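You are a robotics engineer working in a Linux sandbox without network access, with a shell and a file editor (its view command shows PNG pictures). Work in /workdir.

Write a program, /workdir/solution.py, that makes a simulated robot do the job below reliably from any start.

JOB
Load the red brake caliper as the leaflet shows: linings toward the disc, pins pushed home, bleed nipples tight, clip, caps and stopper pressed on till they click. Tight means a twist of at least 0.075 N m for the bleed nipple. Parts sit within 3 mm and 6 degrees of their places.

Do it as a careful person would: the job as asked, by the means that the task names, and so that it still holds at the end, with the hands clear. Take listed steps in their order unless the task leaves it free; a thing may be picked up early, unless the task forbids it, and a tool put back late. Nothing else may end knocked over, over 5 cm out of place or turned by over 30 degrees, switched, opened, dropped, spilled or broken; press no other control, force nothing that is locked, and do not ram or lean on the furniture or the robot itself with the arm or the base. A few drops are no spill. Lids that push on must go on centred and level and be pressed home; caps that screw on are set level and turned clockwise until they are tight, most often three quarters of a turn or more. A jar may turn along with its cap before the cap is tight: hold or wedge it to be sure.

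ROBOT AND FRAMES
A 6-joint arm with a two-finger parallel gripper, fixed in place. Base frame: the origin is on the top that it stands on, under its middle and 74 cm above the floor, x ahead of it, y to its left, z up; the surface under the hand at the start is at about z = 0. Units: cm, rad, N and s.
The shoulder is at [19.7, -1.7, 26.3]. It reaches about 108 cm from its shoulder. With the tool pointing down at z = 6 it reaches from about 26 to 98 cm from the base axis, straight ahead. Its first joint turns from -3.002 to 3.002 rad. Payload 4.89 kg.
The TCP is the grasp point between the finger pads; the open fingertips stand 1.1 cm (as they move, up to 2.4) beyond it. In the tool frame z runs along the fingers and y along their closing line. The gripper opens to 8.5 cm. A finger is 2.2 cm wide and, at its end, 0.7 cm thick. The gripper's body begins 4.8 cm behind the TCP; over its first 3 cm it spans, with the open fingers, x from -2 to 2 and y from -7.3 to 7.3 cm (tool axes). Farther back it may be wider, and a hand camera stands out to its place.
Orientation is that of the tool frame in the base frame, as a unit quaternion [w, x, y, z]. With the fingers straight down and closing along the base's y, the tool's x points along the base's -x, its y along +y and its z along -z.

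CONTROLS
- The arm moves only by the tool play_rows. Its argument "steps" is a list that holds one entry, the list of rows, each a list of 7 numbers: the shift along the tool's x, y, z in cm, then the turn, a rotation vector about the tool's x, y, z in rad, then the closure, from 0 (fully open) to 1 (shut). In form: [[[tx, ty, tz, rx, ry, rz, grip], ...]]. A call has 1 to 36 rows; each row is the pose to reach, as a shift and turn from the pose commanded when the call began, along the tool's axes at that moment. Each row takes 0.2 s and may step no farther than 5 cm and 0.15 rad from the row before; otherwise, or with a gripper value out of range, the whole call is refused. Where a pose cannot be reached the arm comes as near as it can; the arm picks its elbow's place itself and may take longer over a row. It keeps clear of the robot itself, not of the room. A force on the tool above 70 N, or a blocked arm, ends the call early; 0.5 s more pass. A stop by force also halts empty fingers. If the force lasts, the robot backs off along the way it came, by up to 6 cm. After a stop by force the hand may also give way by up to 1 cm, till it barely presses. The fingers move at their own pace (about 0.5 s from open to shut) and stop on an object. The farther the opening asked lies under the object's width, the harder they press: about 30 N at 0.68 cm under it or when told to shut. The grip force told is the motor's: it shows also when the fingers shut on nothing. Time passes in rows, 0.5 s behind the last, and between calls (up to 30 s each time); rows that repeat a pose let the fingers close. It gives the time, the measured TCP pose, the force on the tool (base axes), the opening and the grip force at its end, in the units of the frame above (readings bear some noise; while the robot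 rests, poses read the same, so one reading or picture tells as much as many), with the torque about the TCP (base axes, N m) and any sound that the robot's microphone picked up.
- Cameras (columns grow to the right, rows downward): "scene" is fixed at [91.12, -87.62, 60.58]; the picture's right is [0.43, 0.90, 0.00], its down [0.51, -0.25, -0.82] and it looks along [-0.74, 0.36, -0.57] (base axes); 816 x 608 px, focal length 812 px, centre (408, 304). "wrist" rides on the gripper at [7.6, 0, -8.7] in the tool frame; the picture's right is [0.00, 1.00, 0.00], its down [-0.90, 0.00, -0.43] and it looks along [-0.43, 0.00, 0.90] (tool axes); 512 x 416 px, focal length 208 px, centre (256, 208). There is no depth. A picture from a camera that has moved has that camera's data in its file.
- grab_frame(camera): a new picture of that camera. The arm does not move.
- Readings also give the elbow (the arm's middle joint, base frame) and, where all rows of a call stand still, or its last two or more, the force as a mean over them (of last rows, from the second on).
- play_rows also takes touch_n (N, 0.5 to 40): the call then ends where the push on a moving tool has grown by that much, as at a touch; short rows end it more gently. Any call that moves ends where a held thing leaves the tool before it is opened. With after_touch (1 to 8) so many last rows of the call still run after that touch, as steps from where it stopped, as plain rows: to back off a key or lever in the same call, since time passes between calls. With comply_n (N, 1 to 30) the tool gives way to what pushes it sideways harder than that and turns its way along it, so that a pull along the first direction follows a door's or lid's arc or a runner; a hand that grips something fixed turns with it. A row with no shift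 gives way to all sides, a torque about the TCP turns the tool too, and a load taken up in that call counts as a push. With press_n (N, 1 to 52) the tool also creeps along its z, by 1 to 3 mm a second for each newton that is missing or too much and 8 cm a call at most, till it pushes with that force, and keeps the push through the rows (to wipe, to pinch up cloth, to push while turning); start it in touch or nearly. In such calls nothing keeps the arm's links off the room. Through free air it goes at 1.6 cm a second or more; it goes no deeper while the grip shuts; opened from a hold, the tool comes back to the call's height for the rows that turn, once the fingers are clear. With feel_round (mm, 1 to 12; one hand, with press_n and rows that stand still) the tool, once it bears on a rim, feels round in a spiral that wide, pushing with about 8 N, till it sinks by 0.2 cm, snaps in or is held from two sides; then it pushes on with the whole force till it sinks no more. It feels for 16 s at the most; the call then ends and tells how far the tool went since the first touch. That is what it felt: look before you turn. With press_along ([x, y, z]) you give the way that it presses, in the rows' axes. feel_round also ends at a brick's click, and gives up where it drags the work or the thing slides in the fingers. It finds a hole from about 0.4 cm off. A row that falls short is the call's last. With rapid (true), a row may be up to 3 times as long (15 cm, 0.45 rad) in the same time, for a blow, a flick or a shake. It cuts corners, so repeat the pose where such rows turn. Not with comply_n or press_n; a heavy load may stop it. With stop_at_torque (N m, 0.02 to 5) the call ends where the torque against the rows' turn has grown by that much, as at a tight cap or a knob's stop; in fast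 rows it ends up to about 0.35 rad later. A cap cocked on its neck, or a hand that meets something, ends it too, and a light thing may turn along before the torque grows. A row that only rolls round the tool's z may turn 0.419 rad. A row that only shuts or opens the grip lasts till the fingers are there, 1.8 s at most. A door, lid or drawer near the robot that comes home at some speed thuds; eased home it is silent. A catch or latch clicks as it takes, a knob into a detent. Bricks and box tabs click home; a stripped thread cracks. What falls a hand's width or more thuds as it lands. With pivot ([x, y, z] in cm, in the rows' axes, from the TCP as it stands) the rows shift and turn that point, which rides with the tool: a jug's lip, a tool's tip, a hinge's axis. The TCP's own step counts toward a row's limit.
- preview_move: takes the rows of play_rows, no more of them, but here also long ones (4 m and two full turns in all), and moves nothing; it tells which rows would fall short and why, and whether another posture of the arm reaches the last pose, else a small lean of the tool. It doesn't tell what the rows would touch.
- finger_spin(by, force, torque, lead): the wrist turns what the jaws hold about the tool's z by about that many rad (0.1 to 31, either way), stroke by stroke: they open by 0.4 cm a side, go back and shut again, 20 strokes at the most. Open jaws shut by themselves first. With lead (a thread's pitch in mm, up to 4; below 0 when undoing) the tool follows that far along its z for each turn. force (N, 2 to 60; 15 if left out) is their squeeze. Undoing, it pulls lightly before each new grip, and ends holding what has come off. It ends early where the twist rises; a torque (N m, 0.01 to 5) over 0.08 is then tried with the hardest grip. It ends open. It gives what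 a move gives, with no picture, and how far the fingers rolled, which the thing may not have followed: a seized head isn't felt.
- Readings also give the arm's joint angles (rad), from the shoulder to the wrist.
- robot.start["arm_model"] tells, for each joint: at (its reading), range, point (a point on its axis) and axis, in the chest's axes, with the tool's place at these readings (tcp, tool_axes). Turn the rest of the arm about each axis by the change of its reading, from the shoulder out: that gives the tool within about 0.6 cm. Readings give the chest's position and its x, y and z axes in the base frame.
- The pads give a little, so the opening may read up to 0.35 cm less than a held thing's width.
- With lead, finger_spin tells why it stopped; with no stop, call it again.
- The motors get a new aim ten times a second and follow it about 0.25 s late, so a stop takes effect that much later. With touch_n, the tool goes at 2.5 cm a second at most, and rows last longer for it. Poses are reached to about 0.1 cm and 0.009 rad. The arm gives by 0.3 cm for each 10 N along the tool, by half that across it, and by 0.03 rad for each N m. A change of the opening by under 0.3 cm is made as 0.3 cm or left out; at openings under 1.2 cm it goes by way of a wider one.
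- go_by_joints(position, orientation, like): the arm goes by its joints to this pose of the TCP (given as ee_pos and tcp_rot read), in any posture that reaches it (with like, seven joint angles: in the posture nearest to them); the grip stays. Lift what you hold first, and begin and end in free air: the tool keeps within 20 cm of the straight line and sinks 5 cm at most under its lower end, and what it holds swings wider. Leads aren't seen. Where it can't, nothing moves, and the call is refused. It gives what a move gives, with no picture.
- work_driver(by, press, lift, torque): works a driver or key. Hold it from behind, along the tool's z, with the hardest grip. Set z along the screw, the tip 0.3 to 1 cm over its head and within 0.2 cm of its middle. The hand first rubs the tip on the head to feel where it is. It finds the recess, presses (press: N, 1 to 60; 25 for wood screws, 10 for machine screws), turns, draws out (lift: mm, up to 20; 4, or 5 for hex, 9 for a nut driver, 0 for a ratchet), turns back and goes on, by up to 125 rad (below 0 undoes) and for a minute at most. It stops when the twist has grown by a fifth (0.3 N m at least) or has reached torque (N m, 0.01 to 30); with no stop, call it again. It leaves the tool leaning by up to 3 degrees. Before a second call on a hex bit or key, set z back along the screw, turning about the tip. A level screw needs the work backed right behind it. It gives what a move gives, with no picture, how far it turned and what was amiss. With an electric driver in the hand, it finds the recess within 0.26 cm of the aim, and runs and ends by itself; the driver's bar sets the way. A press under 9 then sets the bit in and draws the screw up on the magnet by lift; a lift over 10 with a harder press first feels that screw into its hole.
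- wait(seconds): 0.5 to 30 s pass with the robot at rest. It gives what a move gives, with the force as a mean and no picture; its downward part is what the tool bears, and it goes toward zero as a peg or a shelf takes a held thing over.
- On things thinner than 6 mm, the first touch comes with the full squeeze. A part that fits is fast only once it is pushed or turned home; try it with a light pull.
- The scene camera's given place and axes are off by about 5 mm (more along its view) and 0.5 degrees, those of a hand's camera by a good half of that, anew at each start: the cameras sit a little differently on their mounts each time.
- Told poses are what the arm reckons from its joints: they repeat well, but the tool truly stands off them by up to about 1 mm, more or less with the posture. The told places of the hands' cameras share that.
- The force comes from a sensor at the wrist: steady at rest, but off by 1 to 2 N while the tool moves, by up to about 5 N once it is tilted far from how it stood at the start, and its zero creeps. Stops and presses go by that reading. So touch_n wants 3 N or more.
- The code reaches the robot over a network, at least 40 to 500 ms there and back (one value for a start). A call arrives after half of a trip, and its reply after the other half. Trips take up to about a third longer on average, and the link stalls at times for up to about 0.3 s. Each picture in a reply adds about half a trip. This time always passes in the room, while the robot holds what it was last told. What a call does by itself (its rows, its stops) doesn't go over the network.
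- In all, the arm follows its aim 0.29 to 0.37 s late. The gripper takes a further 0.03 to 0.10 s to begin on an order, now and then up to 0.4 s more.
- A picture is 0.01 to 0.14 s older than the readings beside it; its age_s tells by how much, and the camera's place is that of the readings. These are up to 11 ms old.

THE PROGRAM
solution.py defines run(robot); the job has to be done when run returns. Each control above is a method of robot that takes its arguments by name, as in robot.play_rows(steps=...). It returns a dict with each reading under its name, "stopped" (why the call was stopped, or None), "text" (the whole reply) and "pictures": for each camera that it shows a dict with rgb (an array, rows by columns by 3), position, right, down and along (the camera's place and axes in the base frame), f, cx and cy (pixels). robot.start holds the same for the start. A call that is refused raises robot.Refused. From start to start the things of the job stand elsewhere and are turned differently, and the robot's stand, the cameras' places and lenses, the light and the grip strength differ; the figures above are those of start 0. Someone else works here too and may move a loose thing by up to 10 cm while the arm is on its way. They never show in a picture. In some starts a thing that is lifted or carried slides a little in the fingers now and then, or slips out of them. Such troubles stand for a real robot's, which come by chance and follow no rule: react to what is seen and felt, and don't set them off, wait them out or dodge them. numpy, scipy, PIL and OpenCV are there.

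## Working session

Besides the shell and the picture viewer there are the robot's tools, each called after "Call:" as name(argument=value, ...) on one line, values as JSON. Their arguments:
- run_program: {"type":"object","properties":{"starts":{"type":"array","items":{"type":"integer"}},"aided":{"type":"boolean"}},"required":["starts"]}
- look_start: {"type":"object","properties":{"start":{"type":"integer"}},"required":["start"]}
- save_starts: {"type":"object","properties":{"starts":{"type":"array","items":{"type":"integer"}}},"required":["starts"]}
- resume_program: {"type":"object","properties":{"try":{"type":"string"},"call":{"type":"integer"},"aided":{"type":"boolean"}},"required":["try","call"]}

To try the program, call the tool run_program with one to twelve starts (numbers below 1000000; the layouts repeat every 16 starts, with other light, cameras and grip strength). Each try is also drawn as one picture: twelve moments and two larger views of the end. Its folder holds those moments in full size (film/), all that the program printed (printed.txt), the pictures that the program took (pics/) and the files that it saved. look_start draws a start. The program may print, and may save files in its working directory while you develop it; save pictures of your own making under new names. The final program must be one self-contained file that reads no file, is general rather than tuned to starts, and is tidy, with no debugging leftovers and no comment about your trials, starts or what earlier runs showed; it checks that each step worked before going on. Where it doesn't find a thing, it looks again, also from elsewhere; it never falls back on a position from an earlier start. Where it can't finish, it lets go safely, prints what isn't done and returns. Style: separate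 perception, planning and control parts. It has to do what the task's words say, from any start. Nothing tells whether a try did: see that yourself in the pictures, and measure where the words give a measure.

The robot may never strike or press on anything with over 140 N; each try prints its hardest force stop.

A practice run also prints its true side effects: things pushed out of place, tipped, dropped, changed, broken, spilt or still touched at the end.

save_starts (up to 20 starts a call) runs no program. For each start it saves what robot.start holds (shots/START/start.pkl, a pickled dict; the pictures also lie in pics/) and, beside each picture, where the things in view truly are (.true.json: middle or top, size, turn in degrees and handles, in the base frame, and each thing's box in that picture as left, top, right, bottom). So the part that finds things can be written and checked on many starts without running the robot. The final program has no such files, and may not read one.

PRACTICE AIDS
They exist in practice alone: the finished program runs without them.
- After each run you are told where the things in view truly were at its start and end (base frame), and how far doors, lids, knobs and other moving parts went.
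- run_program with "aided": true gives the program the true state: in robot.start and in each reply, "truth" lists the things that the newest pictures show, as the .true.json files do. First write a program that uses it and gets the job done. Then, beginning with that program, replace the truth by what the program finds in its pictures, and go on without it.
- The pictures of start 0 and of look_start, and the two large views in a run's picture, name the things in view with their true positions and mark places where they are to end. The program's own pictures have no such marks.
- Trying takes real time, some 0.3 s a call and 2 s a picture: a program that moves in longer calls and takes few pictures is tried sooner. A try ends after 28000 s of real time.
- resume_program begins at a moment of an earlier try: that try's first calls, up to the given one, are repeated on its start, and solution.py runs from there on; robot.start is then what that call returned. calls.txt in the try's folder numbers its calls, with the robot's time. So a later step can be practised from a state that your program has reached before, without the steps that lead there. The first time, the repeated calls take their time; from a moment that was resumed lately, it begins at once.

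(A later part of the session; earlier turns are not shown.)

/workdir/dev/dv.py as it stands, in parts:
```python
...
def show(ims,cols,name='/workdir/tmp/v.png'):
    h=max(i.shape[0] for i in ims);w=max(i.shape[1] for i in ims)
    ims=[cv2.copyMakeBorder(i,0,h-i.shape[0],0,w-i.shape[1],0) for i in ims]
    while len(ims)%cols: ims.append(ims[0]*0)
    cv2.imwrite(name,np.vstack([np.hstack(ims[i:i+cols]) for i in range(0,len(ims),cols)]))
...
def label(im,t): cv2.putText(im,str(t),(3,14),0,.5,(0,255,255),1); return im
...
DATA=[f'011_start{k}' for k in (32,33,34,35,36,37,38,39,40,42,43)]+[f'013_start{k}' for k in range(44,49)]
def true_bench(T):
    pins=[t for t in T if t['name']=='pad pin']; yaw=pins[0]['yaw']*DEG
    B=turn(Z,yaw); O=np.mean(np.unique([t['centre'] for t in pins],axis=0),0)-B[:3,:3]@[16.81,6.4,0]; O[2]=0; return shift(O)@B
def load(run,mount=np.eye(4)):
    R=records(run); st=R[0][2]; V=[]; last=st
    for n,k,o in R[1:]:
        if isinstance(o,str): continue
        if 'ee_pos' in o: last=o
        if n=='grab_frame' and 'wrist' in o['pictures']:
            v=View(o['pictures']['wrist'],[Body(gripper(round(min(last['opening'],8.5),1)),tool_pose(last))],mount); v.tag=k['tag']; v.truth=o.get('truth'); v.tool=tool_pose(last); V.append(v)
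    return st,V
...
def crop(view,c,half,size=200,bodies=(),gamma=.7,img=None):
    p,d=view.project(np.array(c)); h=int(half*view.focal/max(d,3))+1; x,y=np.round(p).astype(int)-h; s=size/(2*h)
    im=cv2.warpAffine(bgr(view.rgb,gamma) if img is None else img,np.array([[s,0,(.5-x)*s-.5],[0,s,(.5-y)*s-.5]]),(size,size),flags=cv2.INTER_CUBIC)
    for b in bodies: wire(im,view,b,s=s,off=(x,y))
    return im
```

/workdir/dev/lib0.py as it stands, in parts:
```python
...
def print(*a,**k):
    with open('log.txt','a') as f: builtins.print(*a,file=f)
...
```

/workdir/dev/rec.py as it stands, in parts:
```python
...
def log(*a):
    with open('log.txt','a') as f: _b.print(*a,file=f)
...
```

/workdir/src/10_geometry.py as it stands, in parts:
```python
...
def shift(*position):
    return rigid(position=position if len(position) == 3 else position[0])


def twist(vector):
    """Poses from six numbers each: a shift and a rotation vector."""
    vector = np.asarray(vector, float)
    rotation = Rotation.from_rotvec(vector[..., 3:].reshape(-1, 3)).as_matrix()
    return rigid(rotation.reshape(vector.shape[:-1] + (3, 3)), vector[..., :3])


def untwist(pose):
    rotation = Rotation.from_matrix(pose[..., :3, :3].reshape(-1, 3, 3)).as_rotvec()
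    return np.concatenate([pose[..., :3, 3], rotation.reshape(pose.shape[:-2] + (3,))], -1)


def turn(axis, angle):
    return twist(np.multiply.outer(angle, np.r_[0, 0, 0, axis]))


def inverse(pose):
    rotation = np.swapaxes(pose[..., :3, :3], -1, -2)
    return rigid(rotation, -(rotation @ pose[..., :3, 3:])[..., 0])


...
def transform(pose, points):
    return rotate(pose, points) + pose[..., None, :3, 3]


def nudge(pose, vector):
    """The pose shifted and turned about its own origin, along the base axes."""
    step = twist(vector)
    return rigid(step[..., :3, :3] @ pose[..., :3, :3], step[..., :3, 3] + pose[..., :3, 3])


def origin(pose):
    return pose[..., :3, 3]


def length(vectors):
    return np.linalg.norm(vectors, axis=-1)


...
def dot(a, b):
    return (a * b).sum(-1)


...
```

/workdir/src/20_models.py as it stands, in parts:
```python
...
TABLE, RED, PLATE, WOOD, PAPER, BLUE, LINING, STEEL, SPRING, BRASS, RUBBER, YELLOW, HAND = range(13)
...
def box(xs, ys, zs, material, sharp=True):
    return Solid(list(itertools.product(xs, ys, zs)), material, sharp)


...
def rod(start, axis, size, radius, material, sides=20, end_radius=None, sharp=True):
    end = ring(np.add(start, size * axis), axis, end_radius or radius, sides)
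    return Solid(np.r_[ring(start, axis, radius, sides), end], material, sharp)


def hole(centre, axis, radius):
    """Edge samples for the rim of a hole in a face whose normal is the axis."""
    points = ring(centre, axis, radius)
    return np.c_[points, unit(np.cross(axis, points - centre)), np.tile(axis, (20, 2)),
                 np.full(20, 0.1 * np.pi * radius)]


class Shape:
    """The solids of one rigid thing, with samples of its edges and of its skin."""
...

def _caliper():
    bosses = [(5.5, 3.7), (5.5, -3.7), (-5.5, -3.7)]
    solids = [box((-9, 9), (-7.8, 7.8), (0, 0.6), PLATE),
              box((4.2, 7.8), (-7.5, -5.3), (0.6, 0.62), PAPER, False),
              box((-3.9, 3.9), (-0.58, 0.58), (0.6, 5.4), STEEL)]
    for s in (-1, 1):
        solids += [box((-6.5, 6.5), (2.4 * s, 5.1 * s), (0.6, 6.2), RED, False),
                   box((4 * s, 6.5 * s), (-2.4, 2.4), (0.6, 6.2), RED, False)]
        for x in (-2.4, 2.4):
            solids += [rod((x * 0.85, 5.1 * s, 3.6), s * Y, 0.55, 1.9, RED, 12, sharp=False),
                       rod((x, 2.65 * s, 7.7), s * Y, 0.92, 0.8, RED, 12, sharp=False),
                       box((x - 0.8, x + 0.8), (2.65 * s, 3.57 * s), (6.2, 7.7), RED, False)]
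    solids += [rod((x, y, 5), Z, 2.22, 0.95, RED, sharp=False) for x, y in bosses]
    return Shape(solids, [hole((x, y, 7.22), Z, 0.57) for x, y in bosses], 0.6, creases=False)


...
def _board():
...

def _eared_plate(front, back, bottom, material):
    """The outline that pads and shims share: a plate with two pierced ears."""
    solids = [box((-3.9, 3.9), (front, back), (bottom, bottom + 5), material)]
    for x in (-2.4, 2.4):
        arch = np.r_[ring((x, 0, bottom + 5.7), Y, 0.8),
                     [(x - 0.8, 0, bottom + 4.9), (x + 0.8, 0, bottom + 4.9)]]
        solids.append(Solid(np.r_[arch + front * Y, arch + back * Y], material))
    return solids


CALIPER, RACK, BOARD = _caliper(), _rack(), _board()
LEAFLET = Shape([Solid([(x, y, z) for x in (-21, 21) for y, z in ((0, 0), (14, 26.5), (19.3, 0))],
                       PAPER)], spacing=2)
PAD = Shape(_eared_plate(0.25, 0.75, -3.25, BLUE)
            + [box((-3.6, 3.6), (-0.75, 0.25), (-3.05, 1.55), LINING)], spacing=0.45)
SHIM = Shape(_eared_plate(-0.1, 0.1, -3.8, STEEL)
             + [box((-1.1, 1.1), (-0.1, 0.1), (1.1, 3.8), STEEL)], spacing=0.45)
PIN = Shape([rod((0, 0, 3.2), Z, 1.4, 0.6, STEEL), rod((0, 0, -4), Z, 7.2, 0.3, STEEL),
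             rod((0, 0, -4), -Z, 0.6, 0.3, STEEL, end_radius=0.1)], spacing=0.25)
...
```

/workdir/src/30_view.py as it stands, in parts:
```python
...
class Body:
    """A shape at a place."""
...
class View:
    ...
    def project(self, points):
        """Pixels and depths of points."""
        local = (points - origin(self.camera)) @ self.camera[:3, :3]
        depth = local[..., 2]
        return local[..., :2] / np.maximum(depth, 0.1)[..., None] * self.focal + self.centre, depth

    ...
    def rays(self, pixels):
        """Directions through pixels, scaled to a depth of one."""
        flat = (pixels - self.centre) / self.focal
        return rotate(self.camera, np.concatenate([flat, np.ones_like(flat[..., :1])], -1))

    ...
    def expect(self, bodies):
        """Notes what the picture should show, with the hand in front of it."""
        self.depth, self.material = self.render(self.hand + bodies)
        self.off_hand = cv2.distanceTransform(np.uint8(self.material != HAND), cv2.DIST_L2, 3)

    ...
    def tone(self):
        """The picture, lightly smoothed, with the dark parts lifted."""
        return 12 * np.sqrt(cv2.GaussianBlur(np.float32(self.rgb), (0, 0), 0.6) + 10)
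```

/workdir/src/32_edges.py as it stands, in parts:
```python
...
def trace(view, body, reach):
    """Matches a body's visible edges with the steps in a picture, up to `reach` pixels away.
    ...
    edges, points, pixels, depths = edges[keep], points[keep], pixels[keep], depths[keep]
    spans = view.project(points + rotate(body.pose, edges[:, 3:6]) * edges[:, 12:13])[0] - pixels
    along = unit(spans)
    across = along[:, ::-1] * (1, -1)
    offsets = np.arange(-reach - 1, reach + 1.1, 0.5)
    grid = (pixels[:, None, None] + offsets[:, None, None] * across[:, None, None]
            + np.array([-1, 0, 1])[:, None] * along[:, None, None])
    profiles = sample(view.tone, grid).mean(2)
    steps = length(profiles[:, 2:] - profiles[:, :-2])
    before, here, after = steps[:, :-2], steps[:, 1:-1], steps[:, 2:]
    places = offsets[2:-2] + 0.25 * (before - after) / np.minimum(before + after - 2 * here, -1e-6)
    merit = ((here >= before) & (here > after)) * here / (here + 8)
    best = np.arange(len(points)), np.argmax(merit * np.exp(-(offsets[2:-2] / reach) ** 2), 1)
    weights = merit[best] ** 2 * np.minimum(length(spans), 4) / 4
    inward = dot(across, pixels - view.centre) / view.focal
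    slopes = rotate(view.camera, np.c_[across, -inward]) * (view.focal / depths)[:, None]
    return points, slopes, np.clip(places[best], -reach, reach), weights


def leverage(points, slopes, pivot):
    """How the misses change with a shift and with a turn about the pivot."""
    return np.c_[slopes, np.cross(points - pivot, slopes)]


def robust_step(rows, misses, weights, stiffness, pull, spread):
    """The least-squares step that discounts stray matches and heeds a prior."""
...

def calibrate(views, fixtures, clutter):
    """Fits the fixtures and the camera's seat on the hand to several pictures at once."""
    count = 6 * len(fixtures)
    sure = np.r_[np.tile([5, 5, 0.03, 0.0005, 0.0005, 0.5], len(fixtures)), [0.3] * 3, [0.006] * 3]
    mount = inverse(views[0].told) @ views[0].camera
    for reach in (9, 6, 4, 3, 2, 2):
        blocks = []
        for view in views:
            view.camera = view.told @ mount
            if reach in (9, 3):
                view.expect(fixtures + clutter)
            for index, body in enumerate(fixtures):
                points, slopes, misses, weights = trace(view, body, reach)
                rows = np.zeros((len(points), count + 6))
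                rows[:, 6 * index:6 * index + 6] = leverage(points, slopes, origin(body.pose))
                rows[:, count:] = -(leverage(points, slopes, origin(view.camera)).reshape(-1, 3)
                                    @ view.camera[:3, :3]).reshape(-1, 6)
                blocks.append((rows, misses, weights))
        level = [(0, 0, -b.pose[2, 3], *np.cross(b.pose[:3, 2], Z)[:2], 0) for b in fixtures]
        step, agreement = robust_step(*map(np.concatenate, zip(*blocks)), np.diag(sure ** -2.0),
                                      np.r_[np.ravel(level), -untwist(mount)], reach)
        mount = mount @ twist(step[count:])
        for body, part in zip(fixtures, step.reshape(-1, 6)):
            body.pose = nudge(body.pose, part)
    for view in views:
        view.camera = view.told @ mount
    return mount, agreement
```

View /workdir/tmp/v.png

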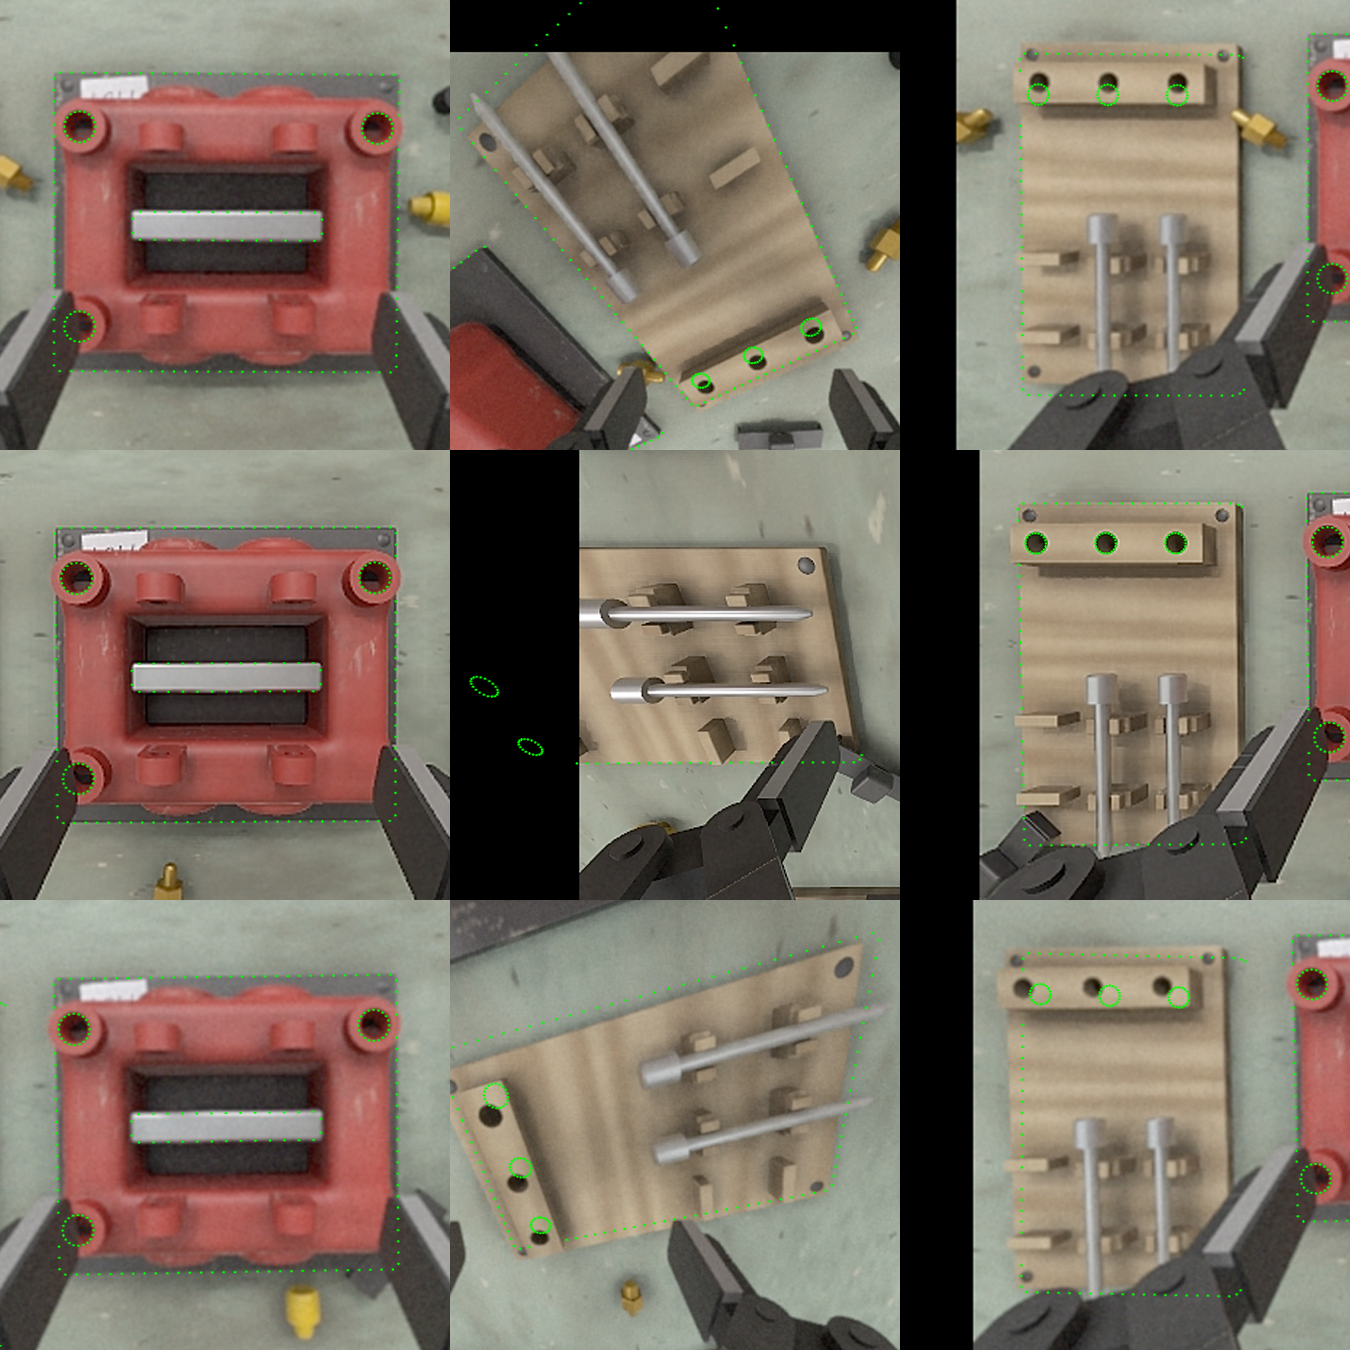

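```bash
cd /workdir && python3 - <<'E'
s=open('src/20_models.py').read()
a=s.index('def _caliper():'); b=s.index('def _eared_plate')
s=s[:a]+'''# The bench frame lies under the caliper's middle: x toward the pin board, y toward the leaflet.
NIPPLE_PORTS, STOPPER_PORT, PORT_TOP = [(5.5, 3.7), (5.5, -3.7)], (-5.5, -3.7), 7.22
RACK_X, PAD_SLOTS, SHIM_SLOTS = -18.5, (-4.1, 0.7), (5.7, 9.9)
PIN_RESTS, HOLDER_HOLES = (15, 18.6), [(x, -4.8, 2.1) for x in (15, 18.5, 22)]


def _caliper():
    solids = [box((-9, 9), (-7.8, 7.8), (0, 0.6), PLATE),
              box((4.2, 7.8), (-7.5, -5.3), (0.6, 0.62), PAPER, False),
              box((-3.9, 3.9), (-0.58, 0.58), (0.6, 5.4), STEEL)]
    for s in (-1, 1):
        solids += [box((-6.5, 6.5), (2.4 * s, 5.1 * s), (0.6, 6.2), RED, False),
                   box((4 * s, 6.5 * s), (-2.4, 2.4), (0.6, 6.2), RED, False)]
        for x in (-2.4, 2.4):
            solids += [rod((x * 0.85, 5.1 * s, 3.6), s * Y, 0.55, 1.9, RED, 12, sharp=False),
                       rod((x, 2.65 * s, 7.7), s * Y, 0.92, 0.8, RED, 12, sharp=False),
                       box((x - 0.8, x + 0.8), (2.65 * s, 3.57 * s), (6.2, 7.7), RED, False)]
    return solids + [rod((*port, 5), Z, PORT_TOP - 5, 0.95, RED, sharp=False)
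                     for port in (*NIPPLE_PORTS, STOPPER_PORT)]


def _rack():
    walls = [(y + s * half, y + s * (half + 0.6)) for s in (-1, 1)
             for slots, half in ((PAD_SLOTS, 0.83), (SHIM_SLOTS, 0.18)) for y in slots]
    return ([box((RACK_X - 5.2, RACK_X + 5.2), (-6.8, 12.8), (0, 0.8), WOOD)]
            + [box((RACK_X - 3.1, RACK_X + 3.1), ys, (0.8, 2.5), WOOD, False) for ys in walls])


def _pin_board():
    solids = [box((12.7, 24.3), (-7.2, 11.2), (0, 0.8), WOOD),
              box((13.7, 23.3), (-5.8, -3.8), (0.8, 2.1), WOOD, False)]
    for ys in ((4.1, 4.7), (7.9, 8.5)):
        solids += [box((21.1, 23.1), ys, (0.8, 2.2), WOOD, False)]
        for x in PIN_RESTS:
            solids += [box((x - 0.9, x + 0.9), ys, (0.8, 2), WOOD, False)]
            solids += [box((x + 0.35 * s, x + 0.9 * s), ys, (2, 2.5), WOOD, False) for s in (-1, 1)]
    return solids


'''+s[b:]
s=s.replace('''CALIPER, RACK, BOARD = _caliper(), _rack(), _board()
''','''BENCH = Shape(_caliper() + _rack() + _pin_board(),
              [hole((*port, PORT_TOP), Z, 0.57) for port in (*NIPPLE_PORTS, STOPPER_PORT)]
              + [hole(centre, Z, 0.515) for centre in HOLDER_HOLES], 0.6, creases=False)
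''')
open('src/20_models.py','w').write(s)
s=open('src/32_edges.py').read()
a=s.index('def calibrate')
s=s[:a]+'''def calibrate(views, bench, clutter):
    """Fits the bench and the camera's seat on the hand to several pictures at once."""
    stiffness = np.diag(np.r_[5, 5, 0.05, 0.001, 0.001, 0.5, [0.3] * 3, [0.006] * 3] ** -2.0)
    mount = inverse(views[0].told) @ views[0].camera
    for reach in (9, 6, 4, 3, 2, 2):
        blocks = []
        for view in views:
            if reach in (9, 3):
                view.expect([bench] + clutter)
            points, slopes, misses, weights = trace(view, bench, reach)
            seat = leverage(points, slopes, origin(view.camera)).reshape(-1, 3) @ view.camera[:3, :3]
            rows = np.c_[leverage(points, slopes, origin(bench.pose)), -seat.reshape(-1, 6)]
            blocks.append((rows, misses, weights))
        pull = np.r_[0, 0, -bench.pose[2, 3], np.cross(bench.pose[:3, 2], Z), -untwist(mount)]
        step, agreement = robust_step(*map(np.concatenate, zip(*blocks)), stiffness, pull, reach)
        bench.pose, mount = nudge(bench.pose, step[:6]), mount @ twist(step[6:])
        for view in views:
            view.camera = view.told @ mount
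    return mount, agreement


'''
open('src/32_edges.py','w').write(s)
s=open('src/30_view.py').read()
s=s.replace('''        """The picture, lightly smoothed, with the dark parts lifted."""
        return 12 * np.sqrt(cv2.GaussianBlur(np.float32(self.rgb), (0, 0), 0.6) + 10)
''','''        """The picture, lightly smoothed, with the dark parts lifted and the hues stressed."""
        lifted = 12 * np.sqrt(cv2.GaussianBlur(np.float32(self.rgb), (0, 0), 0.6) + 10)
        grey = lifted.mean(-1, keepdims=True)
        return grey + 2.5 * cv2.GaussianBlur(lifted - grey, (0, 0), 0.6)
''')
open('src/30_view.py','w').write(s)
E
cat > dev/t_cal.py <<'E'
from dv import *
out={}
for run in DATA:
    st,V=load(run); B=true_bench(st['truth'])
    F=Body(BENCH,nudge(B,[.3,-.3,0,0,0,.02]))
    cl=[Body(PAD,B@shift(-18.5,v,4.05)) for v in(-4.1,.7)]+[Body(SHIM,B@shift(-18.5,v,4.6)) for v in(5.7,9.9)]
    t0=time.time(); vs=[v for v in V if v.tag in('top','cal','survey')]
    m,ag=calibrate(vs,F,cl); t1=time.time()-t0
    res=[]
    for v in vs:
        p,s,mi,w=trace(v,F,2); J=leverage(p,s,origin(F.pose))[:,:3]
        res.append(robust_step(J,mi,w,np.eye(3),np.zeros(3),2)[0])
    s=[1,1,1,57,57,57]
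    for v in V: v.camera=v.told
    F2=Body(BENCH,nudge(B,[-.3,.3,0,0,0,-.02])); m2,_=calibrate([v for v in V if v.tag in('top','cal')],F2,cl)
    print(run[-2:],len(vs),'%.1fs %.2f'%(t1,ag),(untwist(m)*s).round(2),(untwist(inverse(B)@F.pose)*s).round(2),'sd',np.std(res,0).round(3),'calonly',(untwist(inverse(m)@m2)*s).round(2))
    out[run]=(m,F.pose)
pickle.dump(out,open('/workdir/tmp/cal.pkl','wb'))
E
cd dev && python3 t_cal.py | sed 's/  */ /g'
```

```text
32 15 0.8s 0.58 [-0.29 0.2 -0.19 0.08 -0.22 0.13] [ 0.03 -0. 0.04 -0. 0.03 -0.06] sd [0.034 0.034 0.024] calonly [-0. 0. 0. -0. 0.01 -0.1 ]
33 15 0.8s 0.48 [-0.07 -0.17 -0.29 -0.17 -0.2 -0.22] [-0.12 0.02 0.01 -0.01 0.04 0.08] sd [0.049 0.042 0.046] calonly [ 0. 0. 0. 0. -0. -0.06]
34 15 0.8s 0.63 [ 0.01 -0.3 0.05 0.18 0.02 -0.02] [ 0.17 -0.09 0.05 -0.05 -0.01 -0.09] sd [0.026 0.024 0.03 ] calonly [-0. -0.02 0.02 -0.06 0.01 -0.08]
35 16 0.8s 0.69 [ 0.07 -0.07 0.46 -0.11 0.2 0.3 ] [-0.03 0.11 0.07 0.03 0.05 0.01] sd [0.016 0.019 0.034] calonly [ 0. 0. -0.01 0.02 -0. -0.03]
36 15 0.8s 0.57 [ 0.02 0.04 -0.29 0.19 0.17 -0.04] [-0.03 0.06 0.05 0.02 0.08 -0.08] sd [0.026 0.022 0.026] calonly [ 0.02 0. 0. 0. -0.05 0.11]
37 16 0.8s 0.64 [ 0.14 0.17 0.02 0.18 0.16 -0.11] [ 0.12 -0.03 0.04 -0. -0.03 -0.03] sd [0.025 0.032 0.042] calonly [ 0. -0.01 0.01 -0.03 -0.01 0.01]
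38 16 0.8s 0.64 [-0.13 -0.19 0.32 0.01 -0.03 -0.03] [ 0.08 0.1 0. -0.02 0.01 -0.11] sd [0.023 0.044 0.047] calonly [-0.01 -0. 0. -0.01 0.03 -0.08]
39 16 0.8s 0.66 [-0.02 -0.01 -0.23 -0.06 0.01 0.16] [-0.06 -0.03 0.01 0. 0.05 0.03] sd [0.02 0.03 0.025] calonly [-0.01 0.01 -0.01 0.01 0.03 -0.15]
40 16 0.8s 0.51 [ 0.08 0.04 0.14 -0.11 0.01 0.09] [ 0.06 0.09 0.07 0. 0.03 -0.06] sd [0.045 0.026 0.034] calonly [-0.01 0. 0. -0.01 0.03 -0.17]
42 15 0.8s 0.67 [-0.04 -0.14 0.47 -0.62 -0.26 0.2 ] [ 0.07 0.06 0.02 0. -0. -0.05] sd [0.017 0.016 0.021] calonly [-0. 0. 0. 0. 0.01 -0.12]
43 16 0.9s 0.61 [ 0. -0.02 0.21 0.06 -0.21 0.09] [-0.02 -0. 0.02 -0. 0.02 0.03] sd [0.024 0.021 0.023] calonly [-0.01 0. -0. 0.01 0.03 -0.21]
44 15 0.8s 0.40 [ 0.17 -0.05 0.51 -0.13 -0.11 0.29] [-0.04 -0.02 0.03 -0.03 -0.01 -0.07] sd [0.056 0.042 0.037] calonly [-0. 0. 0.01 -0.01 -0.02 0.07]
45 16 0.9s 0.44 [-0. 0.08 -0.41 0.17 0.13 0.02] [ 0.09 -0.01 0.01 -0.02 -0.03 -0.11] sd [0.048 0.034 0.045] calonly [ 0. 0. 0. -0.01 -0.01 0.04]
46 15 0.8s 0.46 [ 0.09 0.06 0.31 -0.22 0.12 -0.14] [-0.05 0.04 0.03 -0.02 0.06 -0.08] sd [0.044 0.048 0.035] calonly [-0.01 0. 0.01 0.01 0.02 -0.05]
47 15 0.8s 0.63 [-0.2 0.01 0.25 0.28 0.29 0.4 ] [ 0.03 -0.05 0.03 -0. 0.03 -0.04] sd [0.018 0.016 0.029] calonly [-0. -0. 0.02 -0.02 0. -0.06]
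48 15 0.8s 0.53 [-0.16 0.2 0.21 -0.06 0.14 -0.01] [-0.01 -0.07 0.04 -0.02 -0. 0.01] sd [0.035 0.045 0.045] calonly [ 0.01 -0. 0.01 -0.01 0. -0.17]
```

```bash
cd /workdir/dev && cat > t_v.py <<'E'
from dv import *
C=pickle.load(open('/workdir/tmp/cal.pkl','rb')); ims=[]
for run in DATA:
    m,P=C[run]; st,V=load(run,m); F=Body(BENCH,P); B=P
    cl=[Body(PAD,B@shift(-18.5,v,4.05)) for v in(-4.1,.7)]+[Body(SHIM,B@shift(-18.5,v,4.6)) for v in(5.7,9.9)]
    bl=[]
    for v in V:
        if v.tag not in('top','cal','survey'): continue
        v.expect([F]+cl); p,s,mi,w=trace(v,F,2)
        loc=(p-origin(v.camera))@v.camera[:3,:3]; xy=loc[:,:2]/loc[:,2:]; ac=(s@v.camera[:3,:3])[:,:2]*loc[:,2:]/v.focal
        rad=dot(ac,xy)*v.focal; seat=leverage(p,s,origin(v.camera)).reshape(-1,3)@v.camera[:3,:3]
        bl.append((np.c_[leverage(p,s,origin(P)),-seat.reshape(-1,6),rad,rad*dot(xy,xy),ac],mi,w))
    J,mi,w=map(np.concatenate,zip(*bl))
    s0,a0=robust_step(J[:,:12],mi,w,np.eye(12),np.zeros(12),2)
    s1,a1=robust_step(J,mi,w,np.eye(16)*.1,np.zeros(16),2)
    print(run[-2:],v.focal,'%.2f %.2f'%(a0,a1),s1[12:]*[100,100,1,1],'med miss %.2f'%np.median(abs(mi-J@s1)))
E
python3 t_v.py
```

```text
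32 208.1 0.58 0.60 [-0.664 -0.113  0.414 -0.363] med miss 0.26
33 208.1 0.47 0.48 [-0.902  0.009 -0.042 -0.284] med miss 0.38
34 208.1 0.64 0.65 [-0.509 -0.056  0.236 -0.634] med miss 0.22
35 208.1 0.69 0.70 [-0.429 -0.09   0.076 -0.665] med miss 0.19
36 208.1 0.57 0.58 [-0.507 -0.088  0.036 -0.1  ] med miss 0.29
37 208.1 0.64 0.66 [-0.405 -0.059 -0.325 -0.905] med miss 0.20
38 208.1 0.64 0.65 [-0.495 -0.081  0.024 -0.736] med miss 0.22
39 208.1 0.66 0.68 [-0.25  -0.154  0.181 -0.493] med miss 0.21
40 208.1 0.51 0.52 [-0.71  -0.11  -0.082 -0.576] med miss 0.34
42 208.1 0.67 0.69 [-0.524 -0.09   0.162 -0.865] med miss 0.19
43 208.1 0.61 0.62 [-0.548 -0.058  0.329 -0.524] med miss 0.26
44 208.1 0.40 0.41 [-0.811 -0.052 -0.185 -0.654] med miss 0.45
45 208.1 0.45 0.45 [-0.725  0.032 -0.074 -0.455] med miss 0.41
46 208.1 0.46 0.46 [-0.852 -0.072  0.48  -0.478] med miss 0.39
47 208.1 0.63 0.64 [-0.607 -0.027  0.094 -0.422] med miss 0.23
48 208.1 0.53 0.54 [-0.858 -0.05   0.047 -0.683] med miss 0.29
```

```bash
cd /workdir && python3 - <<'E'
s=open('src/30_view.py').read()
s=s.replace('''        """The picture, lightly smoothed, with the dark parts lifted and the hues stressed."""
        lifted = 12 * np.sqrt(cv2.GaussianBlur(np.float32(self.rgb), (0, 0), 0.6) + 10)
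        grey = lifted.mean(-1, keepdims=True)
        return grey + 2.5 * cv2.GaussianBlur(lifted - grey, (0, 0), 0.6)
''','''        """The picture, lightly smoothed, with its hues stressed."""
        smooth = cv2.GaussianBlur(np.float32(self.rgb), (0, 0), 0.6)
        grey = smooth.mean(-1, keepdims=True)
        return grey + 2.5 * cv2.GaussianBlur(smooth - grey, (0, 0), 0.6)
''')
open('src/30_view.py','w').write(s)
s=open('src/32_edges.py').read()
s=s.replace('''    steps = length(profiles[:, 2:] - profiles[:, :-2])
''','''    steps = length(profiles[:, 2:] - profiles[:, :-2])
    steps *= 6 / np.sqrt(profiles.mean((1, 2)) + 10)[:, None]
''')
open('src/32_edges.py','w').write(s)
E
cd dev && python3 t_cal.py | sed 's/  */ /g' | cut -c1-140; python3 t_v.py
```

```text
32 15 0.8s 0.67 [-0.29 0.2 -0.18 0.07 -0.22 0.12] [ 0.02 -0.01 0.04 0.01 0.04 -0.05] sd [0.02 0.021 0.02 ] calonly [-0. -0.01 0. -0.02 0.01 
33 15 0.8s 0.59 [-0.07 -0.16 -0.29 -0.16 -0.2 -0.22] [-0.12 0.01 0.01 0.01 0.06 0.09] sd [0.023 0.034 0.034] calonly [ 0. 0. 0. 0.01 -0. -0.
34 15 0.8s 0.66 [ 0.01 -0.3 0.06 0.17 0.01 -0.02] [ 0.17 -0.09 0.03 -0.04 -0.02 -0.09] sd [0.02 0.024 0.03 ] calonly [-0.01 -0.02 0.02 -0.06
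35 16 0.9s 0.68 [ 0.07 -0.07 0.46 -0.11 0.19 0.3 ] [-0.03 0.11 0.06 0.03 0.05 0.01] sd [0.017 0.017 0.035] calonly [ 0. 0.01 -0.01 0.02 -0. 
36 15 0.8s 0.64 [ 0.02 0.03 -0.28 0.17 0.17 -0.05] [-0.04 0.05 0.03 0.03 0.08 -0.05] sd [0.015 0.018 0.026] calonly [ 0.02 0. -0. 0. -0.05 0
37 16 0.8s 0.66 [ 0.14 0.17 0.03 0.19 0.16 -0.12] [ 0.12 -0.03 0.02 0. -0.03 -0.03] sd [0.022 0.03 0.042] calonly [ 0. -0.01 0.01 -0.03 -0.0
38 16 0.8s 0.66 [-0.13 -0.19 0.32 0.02 -0.03 -0.02] [ 0.08 0.1 -0. -0.01 0.01 -0.11] sd [0.019 0.042 0.045] calonly [-0.01 -0. 0.01 -0.01 0.
39 16 0.9s 0.66 [-0.02 -0. -0.23 -0.05 0.01 0.15] [-0.06 -0.03 0. 0. 0.05 0.03] sd [0.019 0.03 0.024] calonly [-0.01 0.01 -0.01 0.01 0.02 -0
40 16 0.9s 0.62 [ 0.08 0.04 0.14 -0.12 0.01 0.08] [ 0.06 0.09 0.07 0.02 0.04 -0.04] sd [0.027 0.025 0.029] calonly [-0.01 -0. -0. -0.01 0.03
42 15 0.8s 0.68 [-0.04 -0.13 0.48 -0.61 -0.26 0.21] [ 0.07 0.06 0.01 0.01 -0. -0.06] sd [0.015 0.013 0.018] calonly [-0. 0. 0. 0. 0.01 -0.11
43 16 0.9s 0.66 [-0. -0.02 0.22 0.06 -0.2 0.09] [-0.02 -0.01 0.01 0.01 0.02 0.04] sd [0.016 0.02 0.019] calonly [-0. 0. 0. 0. 0.03 -0.2 ]
44 15 0.8s 0.51 [ 0.18 -0.03 0.51 -0.09 -0.11 0.29] [-0.04 -0.03 0.04 -0.01 -0. -0.06] sd [0.04 0.023 0.031] calonly [ 0. -0. 0. -0.02 -0.02
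45 16 0.9s 0.57 [-0. 0.09 -0.4 0.19 0.13 0.01] [ 0.09 -0.01 0. -0.01 -0.03 -0.09] sd [0.032 0.028 0.031] calonly [ 0. -0. 0. -0.01 -0.01 0.0
46 15 0.8s 0.57 [ 0.09 0.07 0.3 -0.2 0.12 -0.15] [-0.05 0.04 0.04 -0. 0.08 -0.06] sd [0.023 0.029 0.035] calonly [-0.01 0. 0.01 0. 0.02 -0.0
47 15 0.8s 0.68 [-0.2 0. 0.26 0.26 0.29 0.4 ] [ 0.03 -0.05 0.02 0. 0.03 -0.03] sd [0.014 0.015 0.027] calonly [-0. -0. 0.02 -0.01 0. -0.04]
48 15 0.8s 0.62 [-0.15 0.2 0.21 -0.05 0.13 -0.01] [-0.02 -0.08 0.05 -0. 0.01 0.01] sd [0.016 0.028 0.04 ] calonly [ 0. -0. 0.01 -0.02 0.01 -
32 208.1 0.67 0.69 [-0.572 -0.091  0.416 -0.424] med miss 0.19
33 208.1 0.59 0.61 [-0.722 -0.021 -0.011 -0.364] med miss 0.28
34 208.1 0.67 0.68 [-0.408 -0.047  0.174 -0.564] med miss 0.19
35 208.1 0.68 0.69 [-0.374 -0.071  0.032 -0.617] med miss 0.18
36 208.1 0.65 0.66 [-0.499 -0.044 -0.082 -0.506] med miss 0.22
37 208.1 0.66 0.67 [-0.301 -0.043 -0.334 -0.801] med miss 0.18
38 208.1 0.66 0.67 [-0.387 -0.076  0.049 -0.658] med miss 0.20
39 208.1 0.66 0.67 [-0.198 -0.137  0.189 -0.448] med miss 0.20
40 208.1 0.62 0.63 [-0.477 -0.101 -0.088 -0.595] med miss 0.24
42 208.1 0.68 0.70 [-0.398 -0.064  0.158 -0.891] med miss 0.17
43 208.1 0.66 0.67 [-0.399 -0.05   0.317 -0.514] med miss 0.21
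44 208.1 0.51 0.51 [-0.587 -0.072 -0.022 -0.6  ] med miss 0.35
45 208.1 0.57 0.58 [-0.546  0.001  0.066 -0.347] med miss 0.29
46 208.1 0.57 0.59 [-0.669 -0.111  0.589 -0.421] med miss 0.28
47 208.1 0.69 0.69 [-0.498 -0.002  0.081 -0.56 ] med miss 0.20
48 208.1 0.62 0.65 [-0.74  -0.089  0.09  -0.689] med miss 0.22
```

```bash
cd /workdir/dev && cat > t_v.py <<'E'
from dv import *
C=pickle.load(open('/workdir/tmp/cal.pkl','rb')); ims=[]
S={}
for run in DATA:
    m,P=C[run]; st,V=load(run,m); F=Body(BENCH,P); B=P
    cl=[Body(PAD,B@shift(-18.5,v,4.05)) for v in(-4.1,.7)]+[Body(SHIM,B@shift(-18.5,v,4.6)) for v in(5.7,9.9)]+[Body(PIN,B@shift(u,6.4,2.3)@turn(X,np.pi/2)) for u in(15,18.6)]
    meds=[]
    for v in V:
        v.expect([F]+cl); px=np.stack(np.meshgrid(np.arange(512),np.arange(416)),-1)
        W=transform(inverse(B),(origin(v.camera)+v.rays(px)*v.depth[...,None]).reshape(-1,3)).reshape(416,512,3)
        v.ok=(abs(W[...,0])<32)&(W[...,1]>-24)&(W[...,1]<14)
        meds.append(np.median(v.rgb[v.ok&(v.material==TABLE)],0))
    ref=np.median(meds,0)
    for v in V:
        sm=cv2.GaussianBlur(np.float32(v.rgb),(0,0),.8)
        for mt in range(13):
            k=cv2.erode(np.uint8(v.material==mt),np.ones((3,3),'u1')).astype(bool)&(v.ok|(mt==HAND)); x=sm[k]
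            if len(x): S.setdefault(mt,[]).append(np.c_[x[::37],np.tile(ref,(len(x[::37]),1))])
        if '|' in v.tag:
            n,c=v.tag.split('|'); mt={'dust cap':RUBBER,'bleed nipple':BRASS,'spring clip':SPRING,'port stopper':YELLOW}.get(n)
            if mt is None: continue
            c=np.array(eval(c))+origin(P)-origin(true_bench(st['truth'])); p,d=v.project(c)
            k=(length(px-p)<.45*v.focal/d)&(v.depth>d); x=sm[k]
            if len(x): S.setdefault(mt,[]).append(np.c_[x,np.tile(ref,(len(x),1))])
    print(run[-2:],ref,np.percentile(np.array(meds)[:,1],[0,10,90,100]))
S={k:np.concatenate(v) for k,v in S.items()}
pickle.dump(S,open('/workdir/tmp/col.pkl','wb'))
names='TABLE RED PLATE WOOD PAPER BLUE LINING STEEL SPRING BRASS RUBBER YELLOW HAND'.split()
for k in sorted(S):
    x=S[k]; l=np.log(x[:,:3]/x[:,3:]+.08); f=np.c_[l.mean(1),l[:,0]-l[:,1],l[:,1]-l[:,2]]
    print(names[k],len(x),*[np.percentile(f[:,i],[3,16,50,84,97]).round(2) for i in range(3)])
E
python3 t_v.py | sed 's/  */ /g'
```

```text
32 [129.5 136. 118. ] [110. 115.2 145.7 154. ]
33 [131. 135.5 118.5] [111. 116. 147.8 156. ]
34 [141. 143. 121.] [111. 125.3 153.9 168. ]
35 [123. 126. 108.] [ 97. 110.6 138.8 146. ]
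36 [129. 134. 115.] [104. 117. 145.9 147. ]
37 [116. 125. 107.] [ 97. 108. 137.4 148. ]
38 [140. 149. 130.] [110. 119. 162. 170.]
39 [133. 134. 113.] [107. 116.8 146.2 155. ]
40 [122. 131. 115.] [101. 112. 140.6 146. ]
42 [119.5 127. 103. ] [ 98. 116. 139. 148.]
43 [126. 133. 114.] [103. 118. 142. 152.]
44 [133. 141. 125.] [103. 112.1 148.8 159. ]
45 [128. 140. 123.] [107. 114.6 149. 158. ]
46 [124. 134. 126.] [108. 121. 145.8 154. ]
47 [117.5 124. 109.5] [102. 103.1 137.8 146. ]
48 [119. 130. 113.] [108. 113.1 139. 152. ]
TABLE 1064299 [-0.43 -0.1 0.08 0.19 0.26] [-0.03 -0.02 -0. 0.02 0.05] [-0.03 -0.02 -0. 0.01 0.02]
RED 186998 [-1.8 -1.22 -0.71 -0.3 -0.1 ] [0.23 0.65 0.84 1.03 1.16] [-0.08 -0.06 -0.01 0.06 0.11]
PLATE 97206 [-1.59 -1.18 -0.79 -0.47 -0.17] [0.02 0.06 0.08 0.13 0.26] [-0.12 -0.11 -0.09 -0.05 0.02]
WOOD 301590 [-1.11 -0.68 -0.19 0.06 0.18] [0.15 0.17 0.19 0.21 0.23] [0.07 0.1 0.12 0.14 0.19]
PAPER 5292 [-1. 0.02 0.38 0.54 0.61] [0.04 0.05 0.06 0.07 0.12] [-0.19 -0.17 -0.15 -0.14 -0.08]
BLUE 18796 [-1.45 -1.2 -0.85 -0.41 -0.2 ] [-0.35 -0.27 -0.15 -0.01 0.09] [-0.47 -0.43 -0.33 -0.19 -0.07]
LINING 20221 [-0.98 -0.74 -0.38 -0.15 -0.06] [-0.02 0.08 0.1 0.11 0.13] [-0.25 -0.07 -0.05 -0.03 0.01]
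STEEL 54193 [-1.38 -0.71 -0.36 0.23 0.55] [0.02 0.05 0.1 0.16 0.6 ] [-0.14 -0.12 -0.03 0.04 0.1 ]
SPRING 8267 [-1.23 -0.79 -0.62 -0.47 -0.19] [0.03 0.04 0.06 0.07 0.08] [-0.13 -0.11 -0.1 -0.08 -0.05]
BRASS 16535 [-1.08 -0.66 -0.34 -0.02 0.31] [0.24 0.27 0.29 0.35 0.5 ] [0.57 0.65 0.7 0.77 0.99]
RUBBER 18350 [-1.6 -1.17 -0.96 -0.81 -0.72] [0.02 0.04 0.06 0.07 0.09] [-0.14 -0.12 -0.11 -0.09 -0.03]
YELLOW 9693 [-0.92 -0.38 -0.09 0.08 0.18] [0.22 0.23 0.25 0.26 0.3 ] [0.7 0.83 1.01 1.16 1.38]
HAND 915030 [-1.8 -1.44 -1.15 -0.67 0.18] [-0.02 0.03 0.06 0.1 0.18] [-0.1 -0.06 -0.02 0.01 0.07]
```

```bash
cd /workdir/dev && cat > t_v.py <<'E'
from dv import *
C=pickle.load(open('/workdir/tmp/cal.pkl','rb')); ims=[]
for run in DATA:
    m,P=C[run]; st,V=load(run,m); G={}
    for v in V:
        if '|' in v.tag and v.tag.split('|')[0] in('dust cap','bleed nipple','spring clip','port stopper'): G.setdefault(v.tag,[]).append(v)
    row=[]
    for t in sorted(G):
        c=np.array(eval(t.split('|')[1])); v=G[t][len(G[t])//2]
        row.append(label(crop(v,c,4.5,160),run[-2:]+' %.0f,%.0f,%.1f'%tuple(transform(inverse(P),c[None])[0])))
    ims+=(row+[row[0]*0]*6)[:6]
show(ims,12)
E
python3 t_v.py
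```

```text
(no output)
```

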